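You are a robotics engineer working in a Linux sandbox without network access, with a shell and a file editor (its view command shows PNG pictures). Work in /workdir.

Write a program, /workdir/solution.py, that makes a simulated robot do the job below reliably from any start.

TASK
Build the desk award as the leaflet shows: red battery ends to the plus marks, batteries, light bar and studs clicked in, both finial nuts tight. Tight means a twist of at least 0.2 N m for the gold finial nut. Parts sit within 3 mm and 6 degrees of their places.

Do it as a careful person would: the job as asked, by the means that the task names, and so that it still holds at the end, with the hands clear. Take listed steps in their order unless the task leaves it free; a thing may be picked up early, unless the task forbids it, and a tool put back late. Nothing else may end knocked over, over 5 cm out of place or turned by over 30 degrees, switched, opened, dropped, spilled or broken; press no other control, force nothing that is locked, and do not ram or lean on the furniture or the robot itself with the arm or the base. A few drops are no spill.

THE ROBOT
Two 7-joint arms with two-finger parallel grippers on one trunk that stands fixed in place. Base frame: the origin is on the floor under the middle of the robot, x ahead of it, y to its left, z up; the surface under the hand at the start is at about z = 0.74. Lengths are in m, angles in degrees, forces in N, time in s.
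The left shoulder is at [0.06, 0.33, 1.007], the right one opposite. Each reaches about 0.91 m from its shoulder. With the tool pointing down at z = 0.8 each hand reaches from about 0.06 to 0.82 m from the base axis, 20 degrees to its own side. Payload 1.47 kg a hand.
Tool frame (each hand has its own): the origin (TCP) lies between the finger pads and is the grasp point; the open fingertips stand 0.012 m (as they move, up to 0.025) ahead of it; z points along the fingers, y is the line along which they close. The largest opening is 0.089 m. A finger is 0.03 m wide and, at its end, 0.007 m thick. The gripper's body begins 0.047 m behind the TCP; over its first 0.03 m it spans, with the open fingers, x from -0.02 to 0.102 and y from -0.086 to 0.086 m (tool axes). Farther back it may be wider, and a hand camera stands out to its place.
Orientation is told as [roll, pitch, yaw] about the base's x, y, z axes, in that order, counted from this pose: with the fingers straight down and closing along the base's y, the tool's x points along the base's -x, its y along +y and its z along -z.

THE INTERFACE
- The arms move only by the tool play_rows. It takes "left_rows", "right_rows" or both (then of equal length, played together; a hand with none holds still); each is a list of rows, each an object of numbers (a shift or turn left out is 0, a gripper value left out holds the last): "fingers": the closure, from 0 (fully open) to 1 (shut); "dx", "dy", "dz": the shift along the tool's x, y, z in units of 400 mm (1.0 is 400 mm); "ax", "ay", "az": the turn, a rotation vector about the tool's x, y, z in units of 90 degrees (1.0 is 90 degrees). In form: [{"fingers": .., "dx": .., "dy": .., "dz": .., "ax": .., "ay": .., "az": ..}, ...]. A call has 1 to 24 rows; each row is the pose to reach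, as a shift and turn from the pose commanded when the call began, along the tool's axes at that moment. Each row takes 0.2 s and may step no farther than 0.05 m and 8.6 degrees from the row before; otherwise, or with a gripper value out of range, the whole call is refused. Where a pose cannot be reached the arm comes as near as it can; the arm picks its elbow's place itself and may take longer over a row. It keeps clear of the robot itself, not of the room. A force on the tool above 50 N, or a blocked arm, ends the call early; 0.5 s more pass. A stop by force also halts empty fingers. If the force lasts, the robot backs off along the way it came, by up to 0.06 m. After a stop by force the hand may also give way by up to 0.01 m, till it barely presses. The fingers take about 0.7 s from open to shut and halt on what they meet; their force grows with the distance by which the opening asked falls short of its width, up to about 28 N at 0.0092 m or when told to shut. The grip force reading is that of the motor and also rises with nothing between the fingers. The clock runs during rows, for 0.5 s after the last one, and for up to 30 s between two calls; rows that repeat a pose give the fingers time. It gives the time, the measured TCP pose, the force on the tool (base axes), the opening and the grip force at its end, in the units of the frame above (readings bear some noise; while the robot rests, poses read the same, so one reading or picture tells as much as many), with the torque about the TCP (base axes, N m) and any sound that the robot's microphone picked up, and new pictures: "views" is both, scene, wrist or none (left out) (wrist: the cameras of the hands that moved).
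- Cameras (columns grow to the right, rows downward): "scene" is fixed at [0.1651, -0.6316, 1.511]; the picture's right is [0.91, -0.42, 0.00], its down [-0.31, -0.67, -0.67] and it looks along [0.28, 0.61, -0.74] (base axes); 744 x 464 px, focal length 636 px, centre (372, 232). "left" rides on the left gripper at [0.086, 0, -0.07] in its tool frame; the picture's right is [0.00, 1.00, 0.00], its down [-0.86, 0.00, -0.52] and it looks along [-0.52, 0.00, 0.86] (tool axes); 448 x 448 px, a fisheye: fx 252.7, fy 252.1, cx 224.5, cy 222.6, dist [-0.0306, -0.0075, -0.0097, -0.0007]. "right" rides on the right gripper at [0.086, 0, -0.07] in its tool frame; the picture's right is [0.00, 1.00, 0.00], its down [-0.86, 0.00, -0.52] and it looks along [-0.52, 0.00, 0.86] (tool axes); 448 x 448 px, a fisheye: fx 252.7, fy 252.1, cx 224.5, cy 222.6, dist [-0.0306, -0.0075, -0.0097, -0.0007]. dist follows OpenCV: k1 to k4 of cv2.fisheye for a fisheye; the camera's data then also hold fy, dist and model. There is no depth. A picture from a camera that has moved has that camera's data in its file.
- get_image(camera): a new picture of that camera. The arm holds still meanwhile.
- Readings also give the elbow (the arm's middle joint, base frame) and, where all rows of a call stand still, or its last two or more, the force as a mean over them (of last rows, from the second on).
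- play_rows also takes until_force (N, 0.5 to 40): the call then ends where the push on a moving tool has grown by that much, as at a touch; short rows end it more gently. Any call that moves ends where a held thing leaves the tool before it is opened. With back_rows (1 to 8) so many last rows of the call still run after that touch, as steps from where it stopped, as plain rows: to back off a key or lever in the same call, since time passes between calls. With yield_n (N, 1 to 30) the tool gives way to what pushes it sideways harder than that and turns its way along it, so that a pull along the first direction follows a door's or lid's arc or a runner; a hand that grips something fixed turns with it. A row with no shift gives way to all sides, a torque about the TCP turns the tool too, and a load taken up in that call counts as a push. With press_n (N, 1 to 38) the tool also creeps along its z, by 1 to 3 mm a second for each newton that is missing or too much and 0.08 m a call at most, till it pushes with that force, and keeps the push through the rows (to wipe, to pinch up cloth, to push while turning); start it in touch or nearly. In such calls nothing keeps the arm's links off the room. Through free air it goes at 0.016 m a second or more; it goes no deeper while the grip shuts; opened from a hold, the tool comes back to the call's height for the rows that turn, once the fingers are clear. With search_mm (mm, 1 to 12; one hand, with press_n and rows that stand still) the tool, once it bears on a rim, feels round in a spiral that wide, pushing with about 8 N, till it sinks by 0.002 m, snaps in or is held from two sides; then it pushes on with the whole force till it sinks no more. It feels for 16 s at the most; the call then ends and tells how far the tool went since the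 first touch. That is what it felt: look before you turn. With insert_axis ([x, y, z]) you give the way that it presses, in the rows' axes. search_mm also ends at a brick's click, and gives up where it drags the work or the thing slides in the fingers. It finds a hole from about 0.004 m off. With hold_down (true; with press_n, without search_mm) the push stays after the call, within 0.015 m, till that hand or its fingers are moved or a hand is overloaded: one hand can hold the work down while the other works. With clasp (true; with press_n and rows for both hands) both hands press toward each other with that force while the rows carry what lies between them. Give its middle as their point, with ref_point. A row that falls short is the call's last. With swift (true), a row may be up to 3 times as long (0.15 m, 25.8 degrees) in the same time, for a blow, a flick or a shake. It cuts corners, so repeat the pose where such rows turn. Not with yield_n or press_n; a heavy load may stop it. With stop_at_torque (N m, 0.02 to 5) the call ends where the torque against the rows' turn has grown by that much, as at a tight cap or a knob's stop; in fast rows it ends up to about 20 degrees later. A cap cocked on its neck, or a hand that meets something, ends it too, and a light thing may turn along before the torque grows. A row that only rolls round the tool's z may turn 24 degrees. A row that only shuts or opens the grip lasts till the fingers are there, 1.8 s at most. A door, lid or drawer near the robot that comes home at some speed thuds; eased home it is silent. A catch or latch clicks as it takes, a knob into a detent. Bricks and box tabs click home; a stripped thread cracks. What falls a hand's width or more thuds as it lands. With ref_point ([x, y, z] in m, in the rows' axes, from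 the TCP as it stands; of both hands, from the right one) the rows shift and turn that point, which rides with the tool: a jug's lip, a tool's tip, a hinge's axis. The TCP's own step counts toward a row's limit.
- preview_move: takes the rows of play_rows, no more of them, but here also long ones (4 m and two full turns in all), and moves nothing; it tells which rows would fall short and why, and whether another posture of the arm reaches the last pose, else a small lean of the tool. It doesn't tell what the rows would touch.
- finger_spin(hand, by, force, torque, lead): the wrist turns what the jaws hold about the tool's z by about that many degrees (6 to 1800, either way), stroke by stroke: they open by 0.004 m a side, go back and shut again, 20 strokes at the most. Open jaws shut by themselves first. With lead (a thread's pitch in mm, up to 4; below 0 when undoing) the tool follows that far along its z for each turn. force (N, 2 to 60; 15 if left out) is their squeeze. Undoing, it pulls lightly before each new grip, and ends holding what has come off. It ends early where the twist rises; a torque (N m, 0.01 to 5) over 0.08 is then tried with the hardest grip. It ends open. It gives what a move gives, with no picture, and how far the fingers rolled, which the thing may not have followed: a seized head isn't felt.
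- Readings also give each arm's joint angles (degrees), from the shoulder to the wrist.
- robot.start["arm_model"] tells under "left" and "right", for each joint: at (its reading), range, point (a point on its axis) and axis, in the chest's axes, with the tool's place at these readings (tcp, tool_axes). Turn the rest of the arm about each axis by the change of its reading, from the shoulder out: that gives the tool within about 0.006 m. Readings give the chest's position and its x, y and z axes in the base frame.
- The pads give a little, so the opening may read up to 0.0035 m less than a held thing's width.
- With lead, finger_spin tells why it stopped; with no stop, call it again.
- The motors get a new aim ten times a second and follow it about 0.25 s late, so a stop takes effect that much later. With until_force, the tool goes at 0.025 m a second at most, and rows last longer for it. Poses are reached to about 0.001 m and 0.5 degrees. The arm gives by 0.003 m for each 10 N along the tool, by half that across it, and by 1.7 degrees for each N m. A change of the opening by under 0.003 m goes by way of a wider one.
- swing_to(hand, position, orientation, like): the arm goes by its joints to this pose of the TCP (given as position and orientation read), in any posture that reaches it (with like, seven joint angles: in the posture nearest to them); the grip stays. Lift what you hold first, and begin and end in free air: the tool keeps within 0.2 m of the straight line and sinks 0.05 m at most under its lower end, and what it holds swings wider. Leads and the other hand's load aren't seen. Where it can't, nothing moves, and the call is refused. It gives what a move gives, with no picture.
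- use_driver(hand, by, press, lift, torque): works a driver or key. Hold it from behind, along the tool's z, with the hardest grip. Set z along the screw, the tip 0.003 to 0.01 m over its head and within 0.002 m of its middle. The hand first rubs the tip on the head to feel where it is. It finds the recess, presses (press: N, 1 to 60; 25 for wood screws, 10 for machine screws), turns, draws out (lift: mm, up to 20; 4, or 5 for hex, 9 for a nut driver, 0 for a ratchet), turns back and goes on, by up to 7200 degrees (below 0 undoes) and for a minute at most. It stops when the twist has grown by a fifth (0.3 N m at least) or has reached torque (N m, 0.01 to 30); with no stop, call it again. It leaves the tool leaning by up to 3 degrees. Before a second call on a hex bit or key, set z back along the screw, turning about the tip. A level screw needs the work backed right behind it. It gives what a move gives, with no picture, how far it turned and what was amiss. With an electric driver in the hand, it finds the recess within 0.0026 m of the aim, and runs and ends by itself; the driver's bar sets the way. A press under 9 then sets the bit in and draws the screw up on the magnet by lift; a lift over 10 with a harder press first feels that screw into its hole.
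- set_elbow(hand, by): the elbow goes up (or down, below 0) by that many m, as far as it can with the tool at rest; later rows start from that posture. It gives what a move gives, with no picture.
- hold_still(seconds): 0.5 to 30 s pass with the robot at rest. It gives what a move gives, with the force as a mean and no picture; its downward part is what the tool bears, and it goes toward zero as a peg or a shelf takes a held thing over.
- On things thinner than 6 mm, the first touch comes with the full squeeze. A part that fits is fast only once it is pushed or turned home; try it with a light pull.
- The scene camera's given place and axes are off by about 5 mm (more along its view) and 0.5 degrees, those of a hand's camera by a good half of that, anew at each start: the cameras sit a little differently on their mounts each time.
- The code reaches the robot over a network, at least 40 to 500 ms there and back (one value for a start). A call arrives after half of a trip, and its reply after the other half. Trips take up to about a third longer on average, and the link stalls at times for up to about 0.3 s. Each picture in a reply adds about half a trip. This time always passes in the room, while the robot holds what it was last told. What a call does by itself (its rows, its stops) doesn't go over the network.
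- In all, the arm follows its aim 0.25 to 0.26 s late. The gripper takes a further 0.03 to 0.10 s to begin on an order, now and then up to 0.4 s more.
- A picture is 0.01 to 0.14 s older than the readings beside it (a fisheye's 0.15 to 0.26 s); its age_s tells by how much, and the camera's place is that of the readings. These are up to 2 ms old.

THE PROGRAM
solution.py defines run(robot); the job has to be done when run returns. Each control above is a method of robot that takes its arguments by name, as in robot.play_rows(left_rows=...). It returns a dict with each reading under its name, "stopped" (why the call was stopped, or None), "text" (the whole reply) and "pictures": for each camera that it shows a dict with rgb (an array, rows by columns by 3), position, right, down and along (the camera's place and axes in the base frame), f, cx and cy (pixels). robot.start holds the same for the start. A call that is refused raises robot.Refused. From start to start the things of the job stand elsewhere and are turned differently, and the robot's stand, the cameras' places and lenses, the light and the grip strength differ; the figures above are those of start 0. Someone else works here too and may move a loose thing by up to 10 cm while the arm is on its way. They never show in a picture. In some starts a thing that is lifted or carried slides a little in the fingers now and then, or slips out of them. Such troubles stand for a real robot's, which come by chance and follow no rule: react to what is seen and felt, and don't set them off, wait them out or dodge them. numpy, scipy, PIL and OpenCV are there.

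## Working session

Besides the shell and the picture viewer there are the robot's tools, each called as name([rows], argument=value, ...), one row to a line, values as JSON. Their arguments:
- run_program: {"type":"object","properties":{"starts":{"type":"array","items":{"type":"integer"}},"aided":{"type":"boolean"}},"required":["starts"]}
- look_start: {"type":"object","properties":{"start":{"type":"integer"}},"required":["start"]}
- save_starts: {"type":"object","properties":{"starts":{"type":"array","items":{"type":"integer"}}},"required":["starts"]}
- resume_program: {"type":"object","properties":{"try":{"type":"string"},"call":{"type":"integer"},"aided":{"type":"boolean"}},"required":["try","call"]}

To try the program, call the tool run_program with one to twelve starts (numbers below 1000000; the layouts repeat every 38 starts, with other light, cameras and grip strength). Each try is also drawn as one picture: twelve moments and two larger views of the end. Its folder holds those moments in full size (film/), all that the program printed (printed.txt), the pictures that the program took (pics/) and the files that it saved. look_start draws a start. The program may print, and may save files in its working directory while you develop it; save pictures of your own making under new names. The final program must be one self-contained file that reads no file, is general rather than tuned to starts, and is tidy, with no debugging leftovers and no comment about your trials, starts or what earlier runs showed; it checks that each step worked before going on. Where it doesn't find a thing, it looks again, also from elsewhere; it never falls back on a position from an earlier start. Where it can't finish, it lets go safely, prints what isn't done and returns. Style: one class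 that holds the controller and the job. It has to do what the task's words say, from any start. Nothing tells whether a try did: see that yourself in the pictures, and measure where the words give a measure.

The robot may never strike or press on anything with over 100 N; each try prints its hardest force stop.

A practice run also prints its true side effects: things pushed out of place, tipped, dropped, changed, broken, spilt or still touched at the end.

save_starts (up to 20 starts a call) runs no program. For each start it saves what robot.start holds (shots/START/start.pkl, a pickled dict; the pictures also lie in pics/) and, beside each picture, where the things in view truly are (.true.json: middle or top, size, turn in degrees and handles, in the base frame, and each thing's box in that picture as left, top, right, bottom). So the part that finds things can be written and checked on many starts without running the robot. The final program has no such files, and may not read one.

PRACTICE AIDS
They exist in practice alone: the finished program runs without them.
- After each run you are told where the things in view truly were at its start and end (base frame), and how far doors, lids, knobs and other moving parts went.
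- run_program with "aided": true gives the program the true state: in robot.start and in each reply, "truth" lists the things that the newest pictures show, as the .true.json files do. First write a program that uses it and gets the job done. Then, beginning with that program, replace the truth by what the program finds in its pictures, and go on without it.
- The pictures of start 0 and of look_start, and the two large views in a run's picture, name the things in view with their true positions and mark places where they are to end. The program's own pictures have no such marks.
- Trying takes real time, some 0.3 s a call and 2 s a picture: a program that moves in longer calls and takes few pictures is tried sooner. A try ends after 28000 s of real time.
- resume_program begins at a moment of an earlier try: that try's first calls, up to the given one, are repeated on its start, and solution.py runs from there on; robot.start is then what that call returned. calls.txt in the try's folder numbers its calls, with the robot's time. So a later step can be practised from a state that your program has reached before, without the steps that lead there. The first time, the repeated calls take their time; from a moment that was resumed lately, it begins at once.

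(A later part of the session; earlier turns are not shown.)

```bash
cd /workdir; cat src/b_motion.py src/c_plan.py
```

```text
class AwardBuilder:
    """Finds the parts, plans the grips and builds the award; a setback is raised as RuntimeError."""

    def __init__(self, robot):
        self.robot = robot
        self.state = robot.start
        self.kit = kit()
        self.base = SimpleNamespace(name='base', solid=award_base(), pose=None)
        self.tray, self.leaflet = tray(), leaflet()
        self.loose, self.placed, self.spots = [], [], []
        self.held = dict.fromkeys(HANDS)
        self.mount = {hand: np.zeros(6) for hand in HANDS}
        self.cast = dict.fromkeys(HANDS)
        self.random = np.random.default_rng(0)
        self.grips = {name: self.list_grips(kind) for name, kind in self.kit.items()}
        self.heard = ''
        self.blame = {}
        self.intent = None

    # ------------------------------------------------------------ moving

    def call(self, control, **arguments):
        reply = getattr(self.robot, control)(**arguments)
        if 'left_position' in reply:
            self.state = reply
        self.heard += ' %s' % reply.get('heard', '')
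        return reply

    def tool(self, hand):
        pose = frame(1000 * np.array(self.state[hand + '_position']))
        turn = Rotation.from_euler('xyz', self.state[hand + '_orientation'], degrees=True)
        pose[:3, :3] = turn.as_matrix() * (-1, 1, -1)
        return pose

    def opening(self, hand):
        return float(np.clip(1000 * self.state[hand + '_grip_width'], 0, WIDEST))

    def play(self, hand, poses, opening=None, stride=45, **options):
        """Takes the tool through the poses along straight lines and returns the last reply."""
        poses, views = list(poses), options.pop('views', None)
        while poses:
            here = last = self.tool(hand)
            rows = []
            while poses and len(rows) < 24:
                shift, turn = poses[0][:3, 3] - last[:3, 3], turn_of(inverse(last) @ poses[0])
                count = math.ceil(max(length(shift) / stride, length(turn) / 8, 1) - 1e-6)
                last = poses.pop(0) if count == 1 else moved(last @ frame(turn=turn / count), shift / count)
                step = inverse(here) @ last
                values = [*step[:3, 3] / 400, *turn_of(step) / 90]
                rows.append(dict(zip(('dx', 'dy', 'dz', 'ax', 'ay', 'az'), map(float, values))))
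                if opening is not None:
                    rows[-1]['fingers'] = float(np.clip(1 - opening / WIDEST, 0, 1))
            if views and not poses:
                options['views'] = views
            reply = self.call('play_rows', **{hand + '_rows': rows}, **options)
            headway = inverse(here) @ self.tool(hand)
            if reply['stopped'] or poses and length(headway[:3, 3]) + length(turn_of(headway)) < 1:
                break
        return reply

    def go(self, hand, poses, opening=None, **options):
        """Plays a move through free air and makes sure that it has arrived."""
        reply = self.play(hand, poses, opening, **options)
        if reply['stopped']:
            raise RuntimeError(reply['stopped'])
        miss = inverse(self.tool(hand)) @ poses[-1]
        if length(miss[:3, 3]) > 15 or length(turn_of(miss)) > 5:
            raise RuntimeError('the %s arm falls short' % hand)
        return reply

    def settle(self, hand, target, within=0.35):
        for _ in range(4):
            miss = inverse(self.tool(hand)) @ target
            if np.abs(miss[:3, 3]).max() < within and np.abs(turn_of(miss)).max() < within:
                break
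            self.go(hand, [target] * 3, stride=15)

    def twist(self, hand):
        """The heading of the camera, counted from straight away from the shoulder, as the wrist is wound."""
        tool = self.tool(hand)
        joint = SIDE[hand] * self.state[hand + '_joint angles'][6]
        return joint + wrap(heading_and_lean(tool)[0] - bearing(tool[:3, 3] - SHOULDER[hand]) - joint)

    def arc(self, hand, target):
        """Poses from here to the target that go round the shoulder and never wind the wrist past its stop."""
        ends = []
        for pose in (self.tool(hand), target):
            heading, lean = heading_and_lean(pose)
            out = pose[:3, 3] - SHOULDER[hand]
            ends.append(np.array([length(out[:2]), bearing(out), out[2], wrap(heading - bearing(out)), *lean]))
        ends[0][3] = self.twist(hand)
        change = ends[1] - ends[0]
        distance = math.hypot(change[0], math.radians(change[1]) * max(ends[0][0], ends[1][0]))
        count = math.ceil(max(distance / 40, (abs(change[1] + change[3]) + length(change[4:])) / 7.5, 1))
        return [tool_pose(SHOULDER[hand] + carry(frame(turn=around_z * Z), (radius, 0, z)), around_z + twist, lean)
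                for radius, around_z, z, twist, *lean in np.linspace(*ends, count + 1)]

    def outline(self, hand, opening=None):
        """Points on the hand and on what it holds, in the tool's frame."""
        now, load = round(self.opening(hand)), self.held[hand]
        then = now if opening is None else round(opening)
        points = hand_points(max(now, then), min(now, then))
        return np.vstack([points, carry(load.grip, load.solid.cloud)]) if load else points

    def travel(self, hand, target, opening=None, **options):
        """Goes to the target over whatever stands in the way, rising and sinking upright at the ends."""
        relief, points, way = self.relief()[-1:], self.outline(hand, opening), self.arc(hand, target)
        needed = np.array([pose[2, 3] - min(0, leeway(relief, carry(pose, points))[0]) for pose in way])
        apart = np.abs(np.subtract.outer(range(len(way)), range(len(way))))
        heights = (needed - 22 * np.maximum(apart - (len(way) > 3), 0)).max(1)
        over = [moved(pose, (height - pose[2, 3]) * Z) for pose, height in zip(way, heights)]
        if abs(self.state[hand + '_joint angles'][2]) > 22:
            self.go(hand, [over[0]] * 2)
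            self.call('set_elbow', hand=hand, by=0.3)
        elif heights[0] > way[0][2, 3] + 1:
            over.insert(0, over[0])
        if heights[-1] > target[2, 3] + 1:
            drop = heights[-1] - target[2, 3]
            over += [moved(target, rest * Z) for rest in np.linspace(drop, 0, math.ceil(drop / 25) + 1)]
        return self.go(hand, over[1:] + [target] * 3, opening, **options)

    def park(self, hand):
        rest = tool_pose(REST[hand], 0)
        if length(self.tool(hand)[:3, 3] - rest[:3, 3]) > 40:
            self.travel(hand, rest)

    def unwind(self, hand):
        """Brings an arm whose shoulder has wound up back to its usual posture, high over the bench."""
        if np.abs(self.state[hand + '_joint angles'])[[0, 2]].max() > 110:
            self.play(hand, [moved(self.tool(hand), (REST[hand][2] + 30 - self.tool(hand)[2, 3]) * Z)])
            if self.tool(hand)[2, 3] > REST[hand][2] - 20:
                self.call('swing_to', hand=hand, position=(REST[hand] / 1000).tolist(), orientation=[0, 0, 180],
                          like=[-30, -35, 0, 137, 0, 77, -30])

    def use(self, hand):
        """Gets the other arm out of this one's way."""
        self.park(HANDS[hand == 'left'])

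    # ------------------------------------------------------------ planning

    def ground(self, points):
        """The height of the table, the mat or the base under the points."""
        x, y = (points[..., k] - self.base.pose[k, 3] for k in (0, 1))
        on_mat = (x > MAT[0][0]) & (x < MAT[0][1]) & (y > MAT[1][0]) & (y < MAT[1][1])
        return np.where((np.abs(x) < 56) & (np.abs(y) < 111), BASE_TOP, np.where(on_mat, MAT_TOP, TABLE_TOP))

    def relief(self, left_out=None):
        """Height maps of the bench (1 mm cells, in tenths of a mm), with all things grown by each of the margins."""
        layers = np.empty((len(MARGINS), *MAP_SIZE), np.uint16)
        if self.base.pose is None:
            layers[:, :560], layers[:, 560:] = 9400, 10200
            return layers

        def paint(heights, corners, height):
            cells = (corners[:, :2] - MAP_CORNER)[:, ::-1]
            cv2.fillConvexPoly(heights, cv2.convexHull(np.round(8 * cells).astype(np.int32)), int(10 * height), shift=3)

        def patch(xs, ys):
            return carry(self.base.pose, [(x, y, 0) for x in xs for y in ys])

        floor, heights = np.full(MAP_SIZE, 10 * TABLE_TOP, np.uint16), np.zeros(MAP_SIZE, np.uint16)
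        paint(floor, patch(*MAT), MAT_TOP)
        for x in range(0, LEAFLET.run, 3):
            paint(heights, patch((LEAFLET.foot + x, LEAFLET.foot + LEAFLET.run + 30), LEAFLET.ys),
                  MAT_TOP + (x + 3) * LEAFLET.rise / LEAFLET.run)
        paint(heights, carry(self.base.pose, self.base.solid.blocks[0].corners), BASE_TOP)
        paint(heights, patch(around(-26, 62), (-100, 100)), BASE_TOP - 21)
        blocks = [carry(self.base.pose, block.corners) for block in self.tray.blocks + self.base.solid.blocks[2:]]
        blocks += [carry(thing.pose, block.corners) for thing in self.loose + self.placed if thing is not left_out
                   for block in thing.solid.blocks]
        for corners in sorted(blocks, key=lambda corners: corners[:, 2].max()):
            paint(heights, corners, corners[:, 2].max())
        for layer, margin in zip(layers, MARGINS):
            grown = cv2.dilate(heights, np.ones((2 * margin - 1,) * 2, np.uint8))
            layer[:] = cv2.max(cv2.add(grown, 10 * int(margin) - 5), cv2.add(floor, 8 if margin < 10 else 140))
        return layers

    @staticmethod
    def list_grips(kind):
        """Every tool pose, in the part's frame, with which the part can be held."""
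        grips = []
        for way in kind.pinches:
            down = -Z if abs(way.axis[2]) < 0.5 else Y
            for angle in list(range(-180, 180, 15)) + [-8, 8]:
                approach = carry(frame(turn=angle * way.axis), down)
                askew = abs((angle + 45) % 90 - 45)
                for closing in (way.axis, -way.axis):
                    turned = np.eye(4)
                    turned[:3, :3] = np.stack([np.cross(closing, approach), closing, approach], 1)
                    grips += [
                        (moved(turned, spot + turned[:3, :3] @ (aside, 0, bite - tip_reach(way.width))), way.width,
                         way.fitting and abs(angle) <= kind.tilts and not (aside and kind.centred),
                         0.3 * i + 0.9 * k + abs(aside) / (10 if askew > 10 else 5) + askew / 45)
                        for i, spot in enumerate(way.spots) for k, bite in enumerate(way.bites) if bite > 1.2 or askew < 10
                        for aside in (0, -7, 7, -11, 11)]
        poses, widths, fitting, costs = map(np.array, zip(*grips))
        return SimpleNamespace(poses=poses, widths=widths, fitting=fitting, costs=costs)

    @staticmethod
    def strain(hand, tools):
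        """How awkward these tool poses are for an arm; infinite where it cannot take them."""
        along = tools[..., :3, 2]
        flange = tools[..., :3, 3] - 247 * along - SHOULDER[hand]
        forearm = flange - 200 * Z
        ahead = unit(forearm - np.sum(forearm * along, -1, keepdims=True) * along)
        reach = length(flange - 76 * ahead)
        twist = np.degrees(np.arccos(np.clip(np.sum(ahead * tools[..., :3, 0], -1), -1, 1)))
        bend = np.sum(unit(forearm) * along, -1)
        across = length(flange[..., :2] + (0, 2 * SHOULDER[hand][1]))
        cost = ((np.maximum(twist - 90, 0) / 30) ** 2 + twist / 400 + np.maximum(reach - 610, 0) / 15
                + np.maximum(170 - reach, 0) / 25 + np.maximum(bend - 0.85, 0) * 30 + np.maximum(290 - across, 0) / 20
                + np.maximum(-SIDE[hand] * tools[..., 1, 3] - 50, 0) / 100)
        return np.where((reach > 641) | (reach < 100) | (twist > 138) | (flange[..., 0] < 40) | (across < 220), np.inf, cost)

    @staticmethod
    def crowding(stop, tool, width):
        """The cost of the nearest obstacle as the hand comes and goes at a stop, and the opening to use there."""
        best = (np.inf, None)
        for penalty, spare in ((0, 18), (0.7, 12), (2, 7)) if stop.picking else ((0, 9), (0.7, 5)):
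            opening = min(round(width + spare), round(WIDEST))
            points = carry(tool, hand_points(opening, round(width)))
            clear = leeway(stop.relief[:3], points) > 0
            if clear[0] and stop.loose and slant(-tool[:3, 2]) > 5:
                clear &= leeway(stop.relief[:3], np.vstack([points - back * tool[:3, 2] for back in (20, 45)])) > 0
            best = min(best, (penalty + (np.inf, 3, 0.8, 0)[clear.sum()], opening), key=lambda option: option[0])
            if best[0] <= penalty + 0.7:
                break
        return best

    @staticmethod
    def stop(poses, relief, costs=0, picking=False, loose=True, above=45):
        """A place where a part is taken or let go: the poses that it may have there and what stands near."""
        return SimpleNamespace(poses=np.array(poses), relief=relief, costs=costs, picking=picking, loose=loose, above=above)

    def rough_costs(self, hand, stop, grips, widths):
        """The least that each grip can cost with each pose of a stop."""
        tilt = slant(-np.einsum('sij,gj->gsi', stop.poses[:, :3, :3], grips[:, :3, 2]))
        cost = np.full(tilt.shape, np.inf)
        for width in np.unique(widths):
            pairs = np.argwhere((tilt < 66) & (widths == width)[:, None])
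            for first in range(0, len(pairs), 2000):
                g, s = pairs[first:first + 2000].T
                tools = stop.poses[s] @ grips[g]
                strain = np.maximum(self.strain(hand, tools), self.strain(hand, moved(tools, stop.above * Z)))
                near = np.flatnonzero(np.isfinite(strain))
                points = carry(tools[near], hand_points(round(width + 5), round(width), True))
                near = near[leeway(stop.relief[:1], points)[0] > 0]
                cost[g[near], s[near]] = strain[near] + (tilt[g[near], s[near]] / (28 if stop.loose else 18)) ** 2
        return cost + stop.costs

    def choose(self, hand, part, stops, limit=30, allowed=True):
        """The cheapest grip that works at all the stops, with the part's pose and the opening at each, or None."""
        grips = self.grips[part.name]
        usable, costs = np.flatnonzero((grips.fitting | all(stop.loose for stop in stops)) & allowed), []
        for stop in stops:
            cost = self.rough_costs(hand, stop, grips.poses[usable], grips.widths[usable])
            kept = np.isfinite(cost).any(1)
            usable, costs = usable[kept], [each[kept] for each in costs + [cost]]
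        own = (grips.costs + self.blame.get((hand, part.name), 0))[usable]
        hopes, best, patience = own + sum(cost.min(1) for cost in costs), None, 300
        for g in np.argsort(hopes):
            if hopes[g] > limit or patience <= 0:
                break
            patience -= 12 if best else 1
            plan = SimpleNamespace(hand=hand, part=part, stops=stops, grip=grips.poses[usable[g]], cost=own[g],
                                   width=grips.widths[usable[g]], poses=[], openings=[], which=[])
            if gap(hand_boxes(plan.width + 2), plan.grip, part.solid.cloud) < 0.3:
                continue
            for stop, cost in zip(stops, costs):
                least, opening, which = np.inf, None, 0
                for s in np.argsort(cost[g])[:12]:
                    if cost[g, s] < least - 0.3 and plan.cost < limit:
                        extra, width = self.crowding(stop, stop.poses[s] @ plan.grip, plan.width)
                        if cost[g, s] + extra < least:
                            least, opening, which = cost[g, s] + extra, width, s
                plan.cost += least
                plan.poses.append(stop.poses[which])
                plan.openings.append(opening)
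                plan.which.append(which)
            if plan.cost < limit:
                best, limit = plan, plan.cost - 0.2
        return best

    def source(self, part, relief, pose=None):
        pose = part.pose if pose is None else pose
        return self.stop([pose @ twin for twin in self.kit[part.name].alike], relief, picking=True)

    def seat(self, step, relief):
        """The stop at a part's place in the award."""
        kind = self.kit[step[0]]
        poses = [self.goal(step) @ twin @ frame(turn=roll * X) for twin in kind.alike for roll in kind.rolls]
        return self.stop(poses, relief, loose=False, above=self.entry(step) + 14)

    def goal(self, step):
        """A part's place, shifted as the part that carries it was found to be."""
        goal = self.base.pose @ frame(step[1], step[2] * Z)
        for part in self.placed:
            if (step[0], part.name) in (('stud', 'cover'), ('crest', 'beam')):
                goal[:2, 3] += part.pose[:2, 3] - self.goal(part.step)[:2, 3]
        return goal

    def entry(self, step):
        """How far above its place a part first meets what guides it there."""
        bottom = step[1][2] + self.kit[step[0]].solid.bounds[0, 2]
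        mouth = {'battery': -3, 'cover': 0, 'stud': 18, 'light bar': 0, 'pillar': 137, 'beam': 137, 'crest': 129, 'nut': 137}
        return mouth.get(step[0], 115) - bottom

    def resting_poses(self, part, turned, relief):
        """Poses in which the part, turned so, can be set down on free and level spots between the arms."""
        room = 2 * cv2.distanceTransform((relief[0, ::2, ::2] < 10 * MAT_TOP + 15).astype(np.uint8), cv2.DIST_L2, 5)
        spots = np.array([(x, y, 0.0) for x in range(250, 600, 14) for y in range(-420, 421, 14)])
        poses = []
        for yaw in range(0, 360, 30):
            turn = frame(turn=yaw * Z) @ turned
            corners = carry(turn, part.solid.corners)
            places = spots[:, None] + carry(turn, part.solid.skin[::len(part.solid.skin) // 40])
            cells = ((places[..., :2] - MAP_CORNER) / 2).astype(int)
            space = room[cells[..., 0], cells[..., 1]].min(1)
            rim = spots[:, None] + [corners.min(0) - 10, corners.max(0) + 10]
            heights = self.ground(rim)
            good = (heights[:, 0] == heights[:, 1]) & (space > 14) & (rim[:, 0, 0] > self.base.pose[0, 3] - 235)
            merit = np.minimum(space, 50) - np.abs(spots[:, 1]) / 12 - np.abs(spots[:, 0] - 350) / 15
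            for _ in range(4):
                if good.any():
                    best = np.flatnonzero(good)[merit[good].argmax()]
                    poses.append(moved(turn, spots[best] + (heights[best, 0] - corners[:, 2].min()) * Z))
                    good &= length(spots - spots[best]) > 90
        return np.array(poses)

    def plan_relay(self, step, part):
        """A plan that sets the part down upright where one of the arms can then take it to its place."""
        relief = self.relief(part)
        source, seat = self.source(part, relief), self.seat(step, relief)
        rests, plans = self.resting_poses(part, frame(), relief), []
        for second in HANDS:
            if len(rests) == 0 or not self.choose(second, part, [seat]):
                continue
            out = rests[:, :3, 3] - SHOULDER[second]
            costs = self.strain(second, np.array([tool_pose(rest[:3, 3] + 80 * Z, bearing(o)) for rest, o in zip(rests, out)]))
            for first in HANDS:
                for _ in range(4):
                    plan = self.choose(first, part, [source, self.stop(rests, relief, costs)])
                    onward = plan and self.choose(second, part, [self.source(part, relief, plan.poses[1]), seat])
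                    if onward:
                        plan.cost += onward.cost + 3
                        plans.append(plan)
                    if not plan or onward and onward.cost < 6:
                        break
                    costs = np.where(np.arange(len(costs)) == plan.which[1], np.inf, costs)
        return plans

    def plan(self, step, parts):
        """How to go on with a step: fit one of the parts at once, or first set it down where that can be done."""
        plans = []
        for part in parts:
            relief = self.relief(part)
            stops = [self.source(part, relief), self.seat(step, relief)]
            plans += filter(None, [self.choose(hand, part, stops) for hand in HANDS])
        for part in parts:
            if min((plan.cost for plan in plans), default=np.inf) > 11:
                plans += self.plan_relay(step, part)
        return min(plans, key=lambda plan: plan.cost, default=None)
```

```bash
cd /workdir; cat src/d_look.py src/e_see.py src/f_find.py
```

```text
    # ------------------------------------------------------------ taking pictures

    def view_of(self, hand, reply):
        picture = reply['pictures'][hand]
        u, _, vt = np.linalg.svd(np.array([picture['right'], picture['down'], picture['along']], float).T)
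        pose = frame(1000 * np.array(picture['position']))
        pose[:3, :3] = u @ vt
        rgb = np.array(picture['rgb'], np.uint8)
        view = SimpleNamespace(
            hand=hand, rgb=rgb, smooth=cv2.GaussianBlur(rgb.astype(np.float32), (0, 0), 0.6), odds=None, masks={},
            nominal=pose, tool=self.tool(hand), opening=self.opening(hand), focal=np.array([picture['f'], picture['fy']]),
            centre=np.array([picture['cx'], picture['cy']]) - 0.5, bend=np.array(picture['dist']))
        self.aim([view])
        return view

    def look(self, hand, pose=None, opening=None):
        """A picture of the hand's camera, from this tool pose or from where the hand stands."""
        if pose is None:
            return self.view_of(hand, self.go(hand, [self.tool(hand)] * 2, views='wrist'))
        return self.view_of(hand, self.travel(hand, pose, opening, views='wrist'))

    @staticmethod
    def camera_at(position, heading, pitch=0):
        """The tool pose that has its camera at this place; at a pitch of 31 the camera looks straight down."""
        tool = tool_pose((0, 0, 0), heading) @ frame(turn=pitch * Y)
        return moved(tool, position - carry(tool, CAMERA))

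    def raised(self, hand, tool, relief, opening=None):
        """The pose, lifted as far as it takes to keep hand and load well clear of everything."""
        return moved(tool, -min(0, leeway(relief[-1:], carry(tool, self.outline(hand, opening)))[0]) * Z)

    def survey_views(self, hand):
        self.use(hand)
        side = SIDE[hand]
        return [self.look(hand, self.camera_at(np.array([x, y * side, 1090]), heading * side, pitch), WIDEST)
                for x, y, heading, pitch in ((300, 470, 90, 5), (390, 400, 0, 10), (520, 380, 0, 22), (510, 130, 0, 22), (370, 130, 0, 15))]

    def base_views(self, hand):
        """Pictures of the base from three sides and two heights, which show how the camera sits on the hand."""
        self.use(hand)
        middle, relief, views = self.base.pose[:3, 3], self.relief(), []
        outward = bearing(middle - SHOULDER[hand])
        for heading, height, back in ((outward - 105, 1030, 50), (0, 915, 20), (outward + 105, 1030, 50)):
            for nearer in range(0, 200, 20):
                place = middle + carry(frame(turn=heading * Z), back * X) - carry(frame(turn=outward * Z), nearer * X)
                tool = self.raised(hand, self.camera_at(np.array([*place[:2], height]), heading), relief)
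                if self.strain(hand, tool) < 3:
                    views.append(self.look(hand, tool))
                    break
        return views

    def close_views(self, hand, tool, opening):
        """Two pictures of what lies at a tool pose: one from the side of the way in, one from just short of it."""
        relief = self.relief()
        hover = self.raised(hand, tool @ frame(-45 * Z), relief, opening)
        level = frame(turn=heading_and_lean(tool)[0] * Z)
        asides = [self.raised(hand, moved(hover, carry(level, shift)), relief, opening)
                  for shift in ((-50, 75, 15), (-50, -75, 15), (0, 85, 15), (0, -85, 15), (-70, 0, 10), (40, 50, 25), (40, -50, 25))]
        aside = min(enumerate(asides), key=lambda pair: pair[0] / 4 + pair[1][2, 3] / 30 + self.strain(hand, pair[1]))[1]
        return [self.look(hand, pose, opening) for pose in (aside, hover)]


    def views_over(self, spot):
        """Pictures of a spot and its surroundings from three sides."""
        hand = HANDS[int(spot[1] < 0)]
        self.use(hand)
        relief, views = self.relief(), []
        for around_z in (0, 120, 240):
            place = np.clip(spot + carry(frame(turn=around_z * Z), 75 * X), (300, -560, 1010), (700, 560, 1010))
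            outward = bearing(place - SHOULDER[hand])
            tools = [self.raised(hand, self.camera_at(place, outward + twist, 15), relief, WIDEST) for twist in (0, -50, 50)]
            tool = min(tools, key=lambda tool: self.strain(hand, tool) + carry(inverse(tool), spot)[0] / -100)
            if np.isfinite(self.strain(hand, tool)):
                views.append(self.look(hand, tool, WIDEST))
        return views

    # ------------------------------------------------------------ measuring

    def aim(self, views):
        for view in views:
            view.pose = view.nominal @ frame(*self.mount[view.hand].reshape(2, 3))

    def scenery(self, left_out=None):
        if self.base.pose is None:
            return []
        fixed = [SimpleNamespace(name='fixture', solid=solid, pose=self.base.pose) for solid in (self.tray, self.leaflet)]
        return [thing for thing in [self.base] + fixed + self.placed + self.loose if thing is not left_out]

    def is_placed(self, part):
        return any(part is other for other in self.placed)

    def clues(self, views, solid, itself=None):
        """For each picture: its colour odds for a solid, less what other things account for, and how far off those are."""
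        clues, own = [], list(set(solid.colours) - {STEEL})
        for view in views:
            if view.odds is None:
                view.odds = colour_odds(view, self.cast[view.hand])
            odds, depth = view.odds.copy(), np.full(view.odds.shape[1], FAR, np.uint16)
            odds[own] = np.maximum(odds[own], odds[own + [WHITE] * (GOLD in own)].max(0).clip(None, 0))
            kept = covered(view, itself)[0] if itself else []
            unclaimed = odds[:, kept]
            for thing in self.scenery(itself):
                key = id(thing.solid), thing.pose.tobytes()
                if key not in view.masks:
                    view.masks[key] = covered(view, thing)
                pixels, distances = view.masks[key]
                depth[pixels] = np.minimum(depth[pixels], distances)
                passes_for_gold = thing.name == 'pillar' or thing.name == 'cover' and not self.is_placed(thing)
                for colour in set(own) & {*thing.solid.colours, *[GOLD] * passes_for_gold}:
                    odds[colour, pixels] = odds[colour, pixels].clip(None, 0)
            odds[:, kept] = unclaimed
            clues.append((view, odds, depth))
        return clues

    def fit_edges(self, thing, views, spread, reaches=(4, 3, 2, 1.5, 1.5), axes=np.eye(3), prior=None,
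                  instead_of=None, mounts=False):
        """Moves a thing till its edges lie on those in the pictures, and returns the share of them that do.

        The spread tells how far it is likely to be off along and about the axes; with mounts, the cameras' seats are fitted too.
        """
        prior, others = thing.pose if prior is None else prior, self.scenery(instead_of or thing)
        thing.fit = thing.support = 0
        stiffness = np.diag(np.array([*spread, *[2, 2, 4, 0.2, 0.2, 0.2] * 2] if mounts else spread, float) ** -2)
        for number, reach in enumerate(reaches):
            if number % 2 == 0:
                shown = [visible_edges(view, thing, others) for view in views]
            rows, misses, weights = [], [], []
            for view, edges in zip(views, shown):
                if len(edges) > 4:
                    points, slope, miss, weight = edge_matches(view, thing, edges, reach)
                    levers = [np.hstack([slope @ turn, np.radians(np.cross(points - pivot, slope)) @ turn])
                              for turn, pivot in ((axes, thing.pose[:3, 3]), (view.pose[:3, :3], view.pose[:3, 3]))]
                    rows.append(np.hstack([levers[0]] + [-levers[1] * (hand == view.hand) for hand in HANDS if mounts]))
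                    misses.append(miss)
                    weights.append(weight)
            if not rows:
                return 0.0
            rows, misses, weights = np.vstack(rows), np.hstack(misses), np.hstack(weights)
            pull = [(prior - thing.pose)[:3, 3] @ axes, turn_of(prior @ inverse(thing.pose)) @ axes]
            pull += [-self.mount[hand] for hand in HANDS if mounts]
            step = robust_step(rows, misses, weights / 8, 0.2 + reach / 4, stiffness, np.hstack(pull))
            thing.pose = moved(frame(thing.pose[:3, 3], axes @ step[3:6]) @ moved(thing.pose, -thing.pose[:3, 3]), axes @ step[:3])
            if mounts:
                self.mount = {hand: self.mount[hand] + change for hand, change in zip(HANDS, step[6:].reshape(2, 6))}
                self.aim(views)
        found = weights * (np.abs(misses - rows @ step) < 0.9)
        thing.fit, thing.support = found.mean(), np.sum(found - 0.45)
        return thing.fit

    # ------------------------------------------------------------ finding things

    def climb(self, poses, merit, jolt, spreads):
        """Betters the best of the poses by ever smaller random jolts and returns the winner with its merit."""
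        merits = merit(poses, 50)
        order = np.argsort(-merits)[:300]
        cells = np.column_stack([poses[order, :2, 3] / 30, np.abs(poses[order, 2, :3]) * 0.8, poses[order, :2, 0] * 1.4]).round()
        poses = poses[order[np.sort(np.unique(cells, axis=0, return_index=True)[1])]]
        for number, spread in enumerate(spreads):
            lines = poses[:max(1, round(14 * 0.68 ** number))]
            brood = np.repeat(lines[:, None], 40 if number < 3 else 60, 1)
            brood[:, 1:] = jolt(brood[:, 1:].reshape(-1, 4, 4), spread).reshape(len(lines), -1, 4, 4)
            merits = merit(brood.reshape(-1, 4, 4), 60 + 25 * number).reshape(len(lines), -1)
            poses = brood[range(len(lines)), merits.argmax(1)][np.argsort(-merits.max(1))]
        return poses[0], merits.max()

    def jolted(self, poses, solid, spread, freedom):
        """The poses, shifted and turned at random along some of the free axes, their points moving by about the spread."""
        noise = self.random.normal(0, spread, (len(poses), 6)) * (self.random.random((len(poses), 6)) < freedom)
        axes = poses[:, :3, :3]
        levers = np.sqrt(np.sum(np.diff(solid.bounds, axis=0) ** 2 * (1 - axes ** 2), -1) / 8)
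        jolted = moved(poses, noise[:, :3])
        jolted[:, :3, :3] = Rotation.from_rotvec(noise[:, 3:] / levers).as_matrix() @ axes
        return jolted

    def resting_height(self, solid, poses):
        """The height of the middle at which the solid, posed so, touches mat, table or base."""
        points = carry(poses, np.vstack([solid.corners, solid.edge[::len(solid.edge) // 50]]))
        return poses[..., 2, 3] + (self.ground(points) - points[..., 2]).max(-1)

    def guesses(self, solid, clues, count, near):
        """Random resting poses of a solid that put it on pixels of its main colour."""
        colour = np.bincount(solid.colours).argmax()
        eyes, lines = [], []
        for view, odds, _ in clues:
            patches = np.uint8(odds[colour] > 50).reshape(len(view.rgb), -1)
            pixels = np.argwhere(cv2.erode(patches, np.ones((3, 3), np.uint8)))[:, ::-1]
            lines.append(sight_lines(view, pixels[::1 + len(pixels) // 2000]))
            eyes.append(np.tile(view.pose[:3, 3], (len(lines[-1]), 1)))
        eyes, lines = np.vstack(eyes), np.vstack(lines)
        hits = eyes + lines * (MAT_TOP + 15 - eyes[:, 2:]) / lines[:, 2:].clip(None, -0.3)
        useful = np.flatnonzero((lines[:, 2] < -0.3) & near(hits, 60))
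        if len(useful) < 20:
            return np.zeros((0, 4, 4))
        _, cells, crowds = np.unique((hits[useful, :2] // 25) @ (1000, 1), return_inverse=True, return_counts=True)
        chances = np.minimum(1, 40 / crowds[cells])
        drawn = self.random.choice(useful, count, p=chances / chances.sum())
        sides = Rotation.from_rotvec(np.outer([0] * 5 + [90, -90, 180], X).tolist() + [90 * Y, -90 * Y], degrees=True)
        turns = Rotation.from_rotvec(np.outer(self.random.uniform(0, 2 * np.pi, count), Z)) * sides[self.random.integers(0, 10, count)]
        poses = np.tile(np.eye(4), (count, 1, 1))
        poses[:, :3, :3] = turns.as_matrix()
        spots = turns.apply(solid.skin[self.random.choice(np.flatnonzero(solid.colours == colour), count)])
        heights = MAT_TOP - 2 - carry(poses, solid.corners)[..., 2].min(1) + spots[:, 2]
        poses[:, :3, 3] = eyes[drawn] + lines[drawn] * ((heights - eyes[drawn, 2]) / lines[drawn, 2])[:, None] - spots
        poses[:, 2, 3] = self.resting_height(solid, poses)
        return poses

    def search(self, name, views, old=None):
        """The likeliest place of a part in the pictures, anywhere or close to where it was known to be, or None."""
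        solid = self.kit[name].solid
        clues = self.clues(views, solid, old)

        def near(points, slack=0):
            x, y = (points[..., k] - self.base.pose[k, 3] for k in (0, 1))
            on_bench = (x > -265) & (x < 300) & (y > -580) & (y < 460)
            return on_bench & (length((points - old.pose[:3, 3])[..., :2]) < 22 + slack) if old else on_bench

        def merit(poses, points):
            lying = np.abs(poses[:, 2, :3]).argmax(1)
            lift = poses[:, 2, 3] - self.ground(poses[:, :3, 3]) - np.diff(solid.bounds, axis=0)[0, lying] / 2
            likely = np.exp(-0.015 * lift.clip(0)) * np.interp(poses[:, 2, 2], (-1, 0, 0.7), (0.8, 0.95, 1))
            backed, _, filled = np.sum(backing(solid, poses, clues, points), 1)
            return backed / np.sqrt(filled + 50) * np.where(backed > 0, likely, 1) - 1e3 * ~near(poses[:, :3, 3])

        def jolt(poses, spread):
            lift = (poses[:, 2, 3] - self.resting_height(solid, poses)) * self.random.integers(0, 2, len(poses))
            poses = self.jolted(poses, solid, spread, (0.7, 0.7, 0, 0.3, 0.3, 0.6))
            lift += self.random.normal(0, spread, len(poses)) * (self.random.random(len(poses)) < 0.15)
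            poses[:, 2, 3] = self.resting_height(solid, poses) + lift.clip(0)
            return poses

        poses = self.guesses(solid, clues, 1500 if old else 4000, near)
        if len(poses) == 0:
            return None
        pose = self.climb(poses, merit, jolt, (7, 5, 4, 3, 2.5, 2, 1.5, 1.2, 1, 0.7))[0]
        trials = self.variants(name, pose, views, old)
        kept = len(trials)
        trials += self.variants(name, old.pose, views, old) if old else []
        poses = np.array([trial.pose for trial in trials])
        backed, told, filled = backing(solid, poses, clues, 600)
        colour = 200 * backed.sum(0) / np.sqrt((filled.sum(0) + 10) * (filled.sum(0).max() + 10))
        best = np.argmax([trial.support + colour[k] + 10 * poses[k, 2, 2] + 22 * (k == kept) for k, trial in enumerate(trials)])
        find = trials[best]
        find.merit, find.least = merit(poses[best, None], 400)[0], np.min((backed + 10)[:, best] / (told + 20)[:, best])
        find.share = np.sort(backed[:, best] / (filled[:, best] + 10))[-2:].mean()
        return find

    def variants(self, name, pose, views, old):
        """Fits of a part's edges from near a pose, set level if that fits as well, in each way that fills the same room."""
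        def fitted(start, spread, reaches):
            trial = SimpleNamespace(name=name, solid=solid, pose=start, spread=spread)
            self.fit_edges(trial, views, spread, reaches, instead_of=old)
            return trial

        solid = self.kit[name].solid
        views = [view for view in views if length(project(view, pose[:3, 3]) - view.centre) < 280]
        best = fitted(pose, (3, 3, 2, 6, 6, 6), (3, 2.5, 2, 1.5))
        up = best.pose[2, :3]
        axis = np.abs(up).argmax()
        level = best.pose @ frame(turn=turn_between(np.eye(3)[axis] * np.sign(up[axis]), up))
        level[2, 3] = self.resting_height(solid, level)
        corners = carry(level, solid.corners)
        apart = np.abs(corners - carry(best.pose, solid.corners))[:, 2].max()
        if apart < 10:
            flat = fitted(level, (3, 3, 0.15, 0.1, 0.1, 5), (4, 3, 2, 1.5))
            steady = corners[:, 2].min() < self.ground(level[:3, 3]) + 1
            if flat.fit > best.fit - steady * (0.3 if apart < 4 else 0.1):
                best = flat
        return [fitted(best.pose @ guise, best.spread, (2, 1.5)) for guise in self.kit[name].guises]

    def missing(self):
        """The kinds of part of which fewer are known than the award needs."""
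        known = [part.name for part in self.loose + self.placed + [load for load in self.held.values() if load]]
        return [name for name in self.kit if known.count(name) < sum(step[0] == name for step in STEPS)]

    def gather(self, views):
        """Searches the pictures for the missing parts; where two claim the same spot, the better backed one gets it."""
        finds = {}
        while True:
            finds.update({name: self.search(name, views) for name in self.missing() if name not in finds})
            sound = [find for find in finds.values() if find and find.share > 0.4 and find.fit > 0.45]
            if not sound:
                return
            best = finds.pop(max(sound, key=lambda find: find.merit * find.fit).name)
            self.loose.append(best)
            room = carry(best.pose, best.solid.edge[::3])
            finds = {name: find for name, find in finds.items()
                     if not find or length(room[:, None] - carry(find.pose, find.solid.edge[::9])).min() > 12}

    def forget(self, part, spot=None):
        """Takes a part off the map; a spot tells where to look for it again."""
        self.loose = [other for other in self.loose if other is not part]
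        self.spots += [] if spot is None else [spot.copy()]

    def review(self, views, wanted=None):
        """Measures the wanted part, and any that the pictures contradict, anew; tells whether all pictures show the wanted one."""
        confirmed = False
        for part in sorted(self.loose, key=lambda part: part is not wanted):
            offsets = [length(project(view, part.pose[:3, 3]) - view.centre) for view in views]
            if min(offsets) < 200 and part is not wanted:
                nearest = [views[np.argmin(offsets)]]
                backed, told, _ = backing(part.solid, part.pose[None], self.clues(nearest, part.solid, part), 300).sum(1)
                if told[0] < 150 or backed[0] > 0:
                    continue
            elif part is not wanted:
                continue
            find = self.search(part.name, views, part)
            if find and find.share > 0.1 and find.share + find.fit > 0.65:
                part.pose = find.pose
                confirmed |= part is wanted and find.least > 0
            else:
                self.forget(part, part.pose[:3, 3])
        self.gather(views)
        return confirmed

    def find_base(self, views):
        solid = self.base.solid
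        clues = self.clues(views, solid)
        poses = np.array([frame((x, y, BASE_TOP)) for x in range(330, 700, 12) for y in range(-220, 260, 12)])
        self.base.pose = self.climb(
            poses, lambda poses, points: backing(solid, poses, clues, 2 * points)[0].sum(0),
            lambda poses, spread: self.jolted(poses, solid, spread, (1, 1, 0, 0, 0, 0.3)), (6, 4, 3, 2, 1.5, 1))[0]
        return self.fit_edges(self.base, views, (10, 10, 0.1, 0.01, 0.01, 2), (6, 5, 4, 3, 2, 1.5), mounts=True)
```

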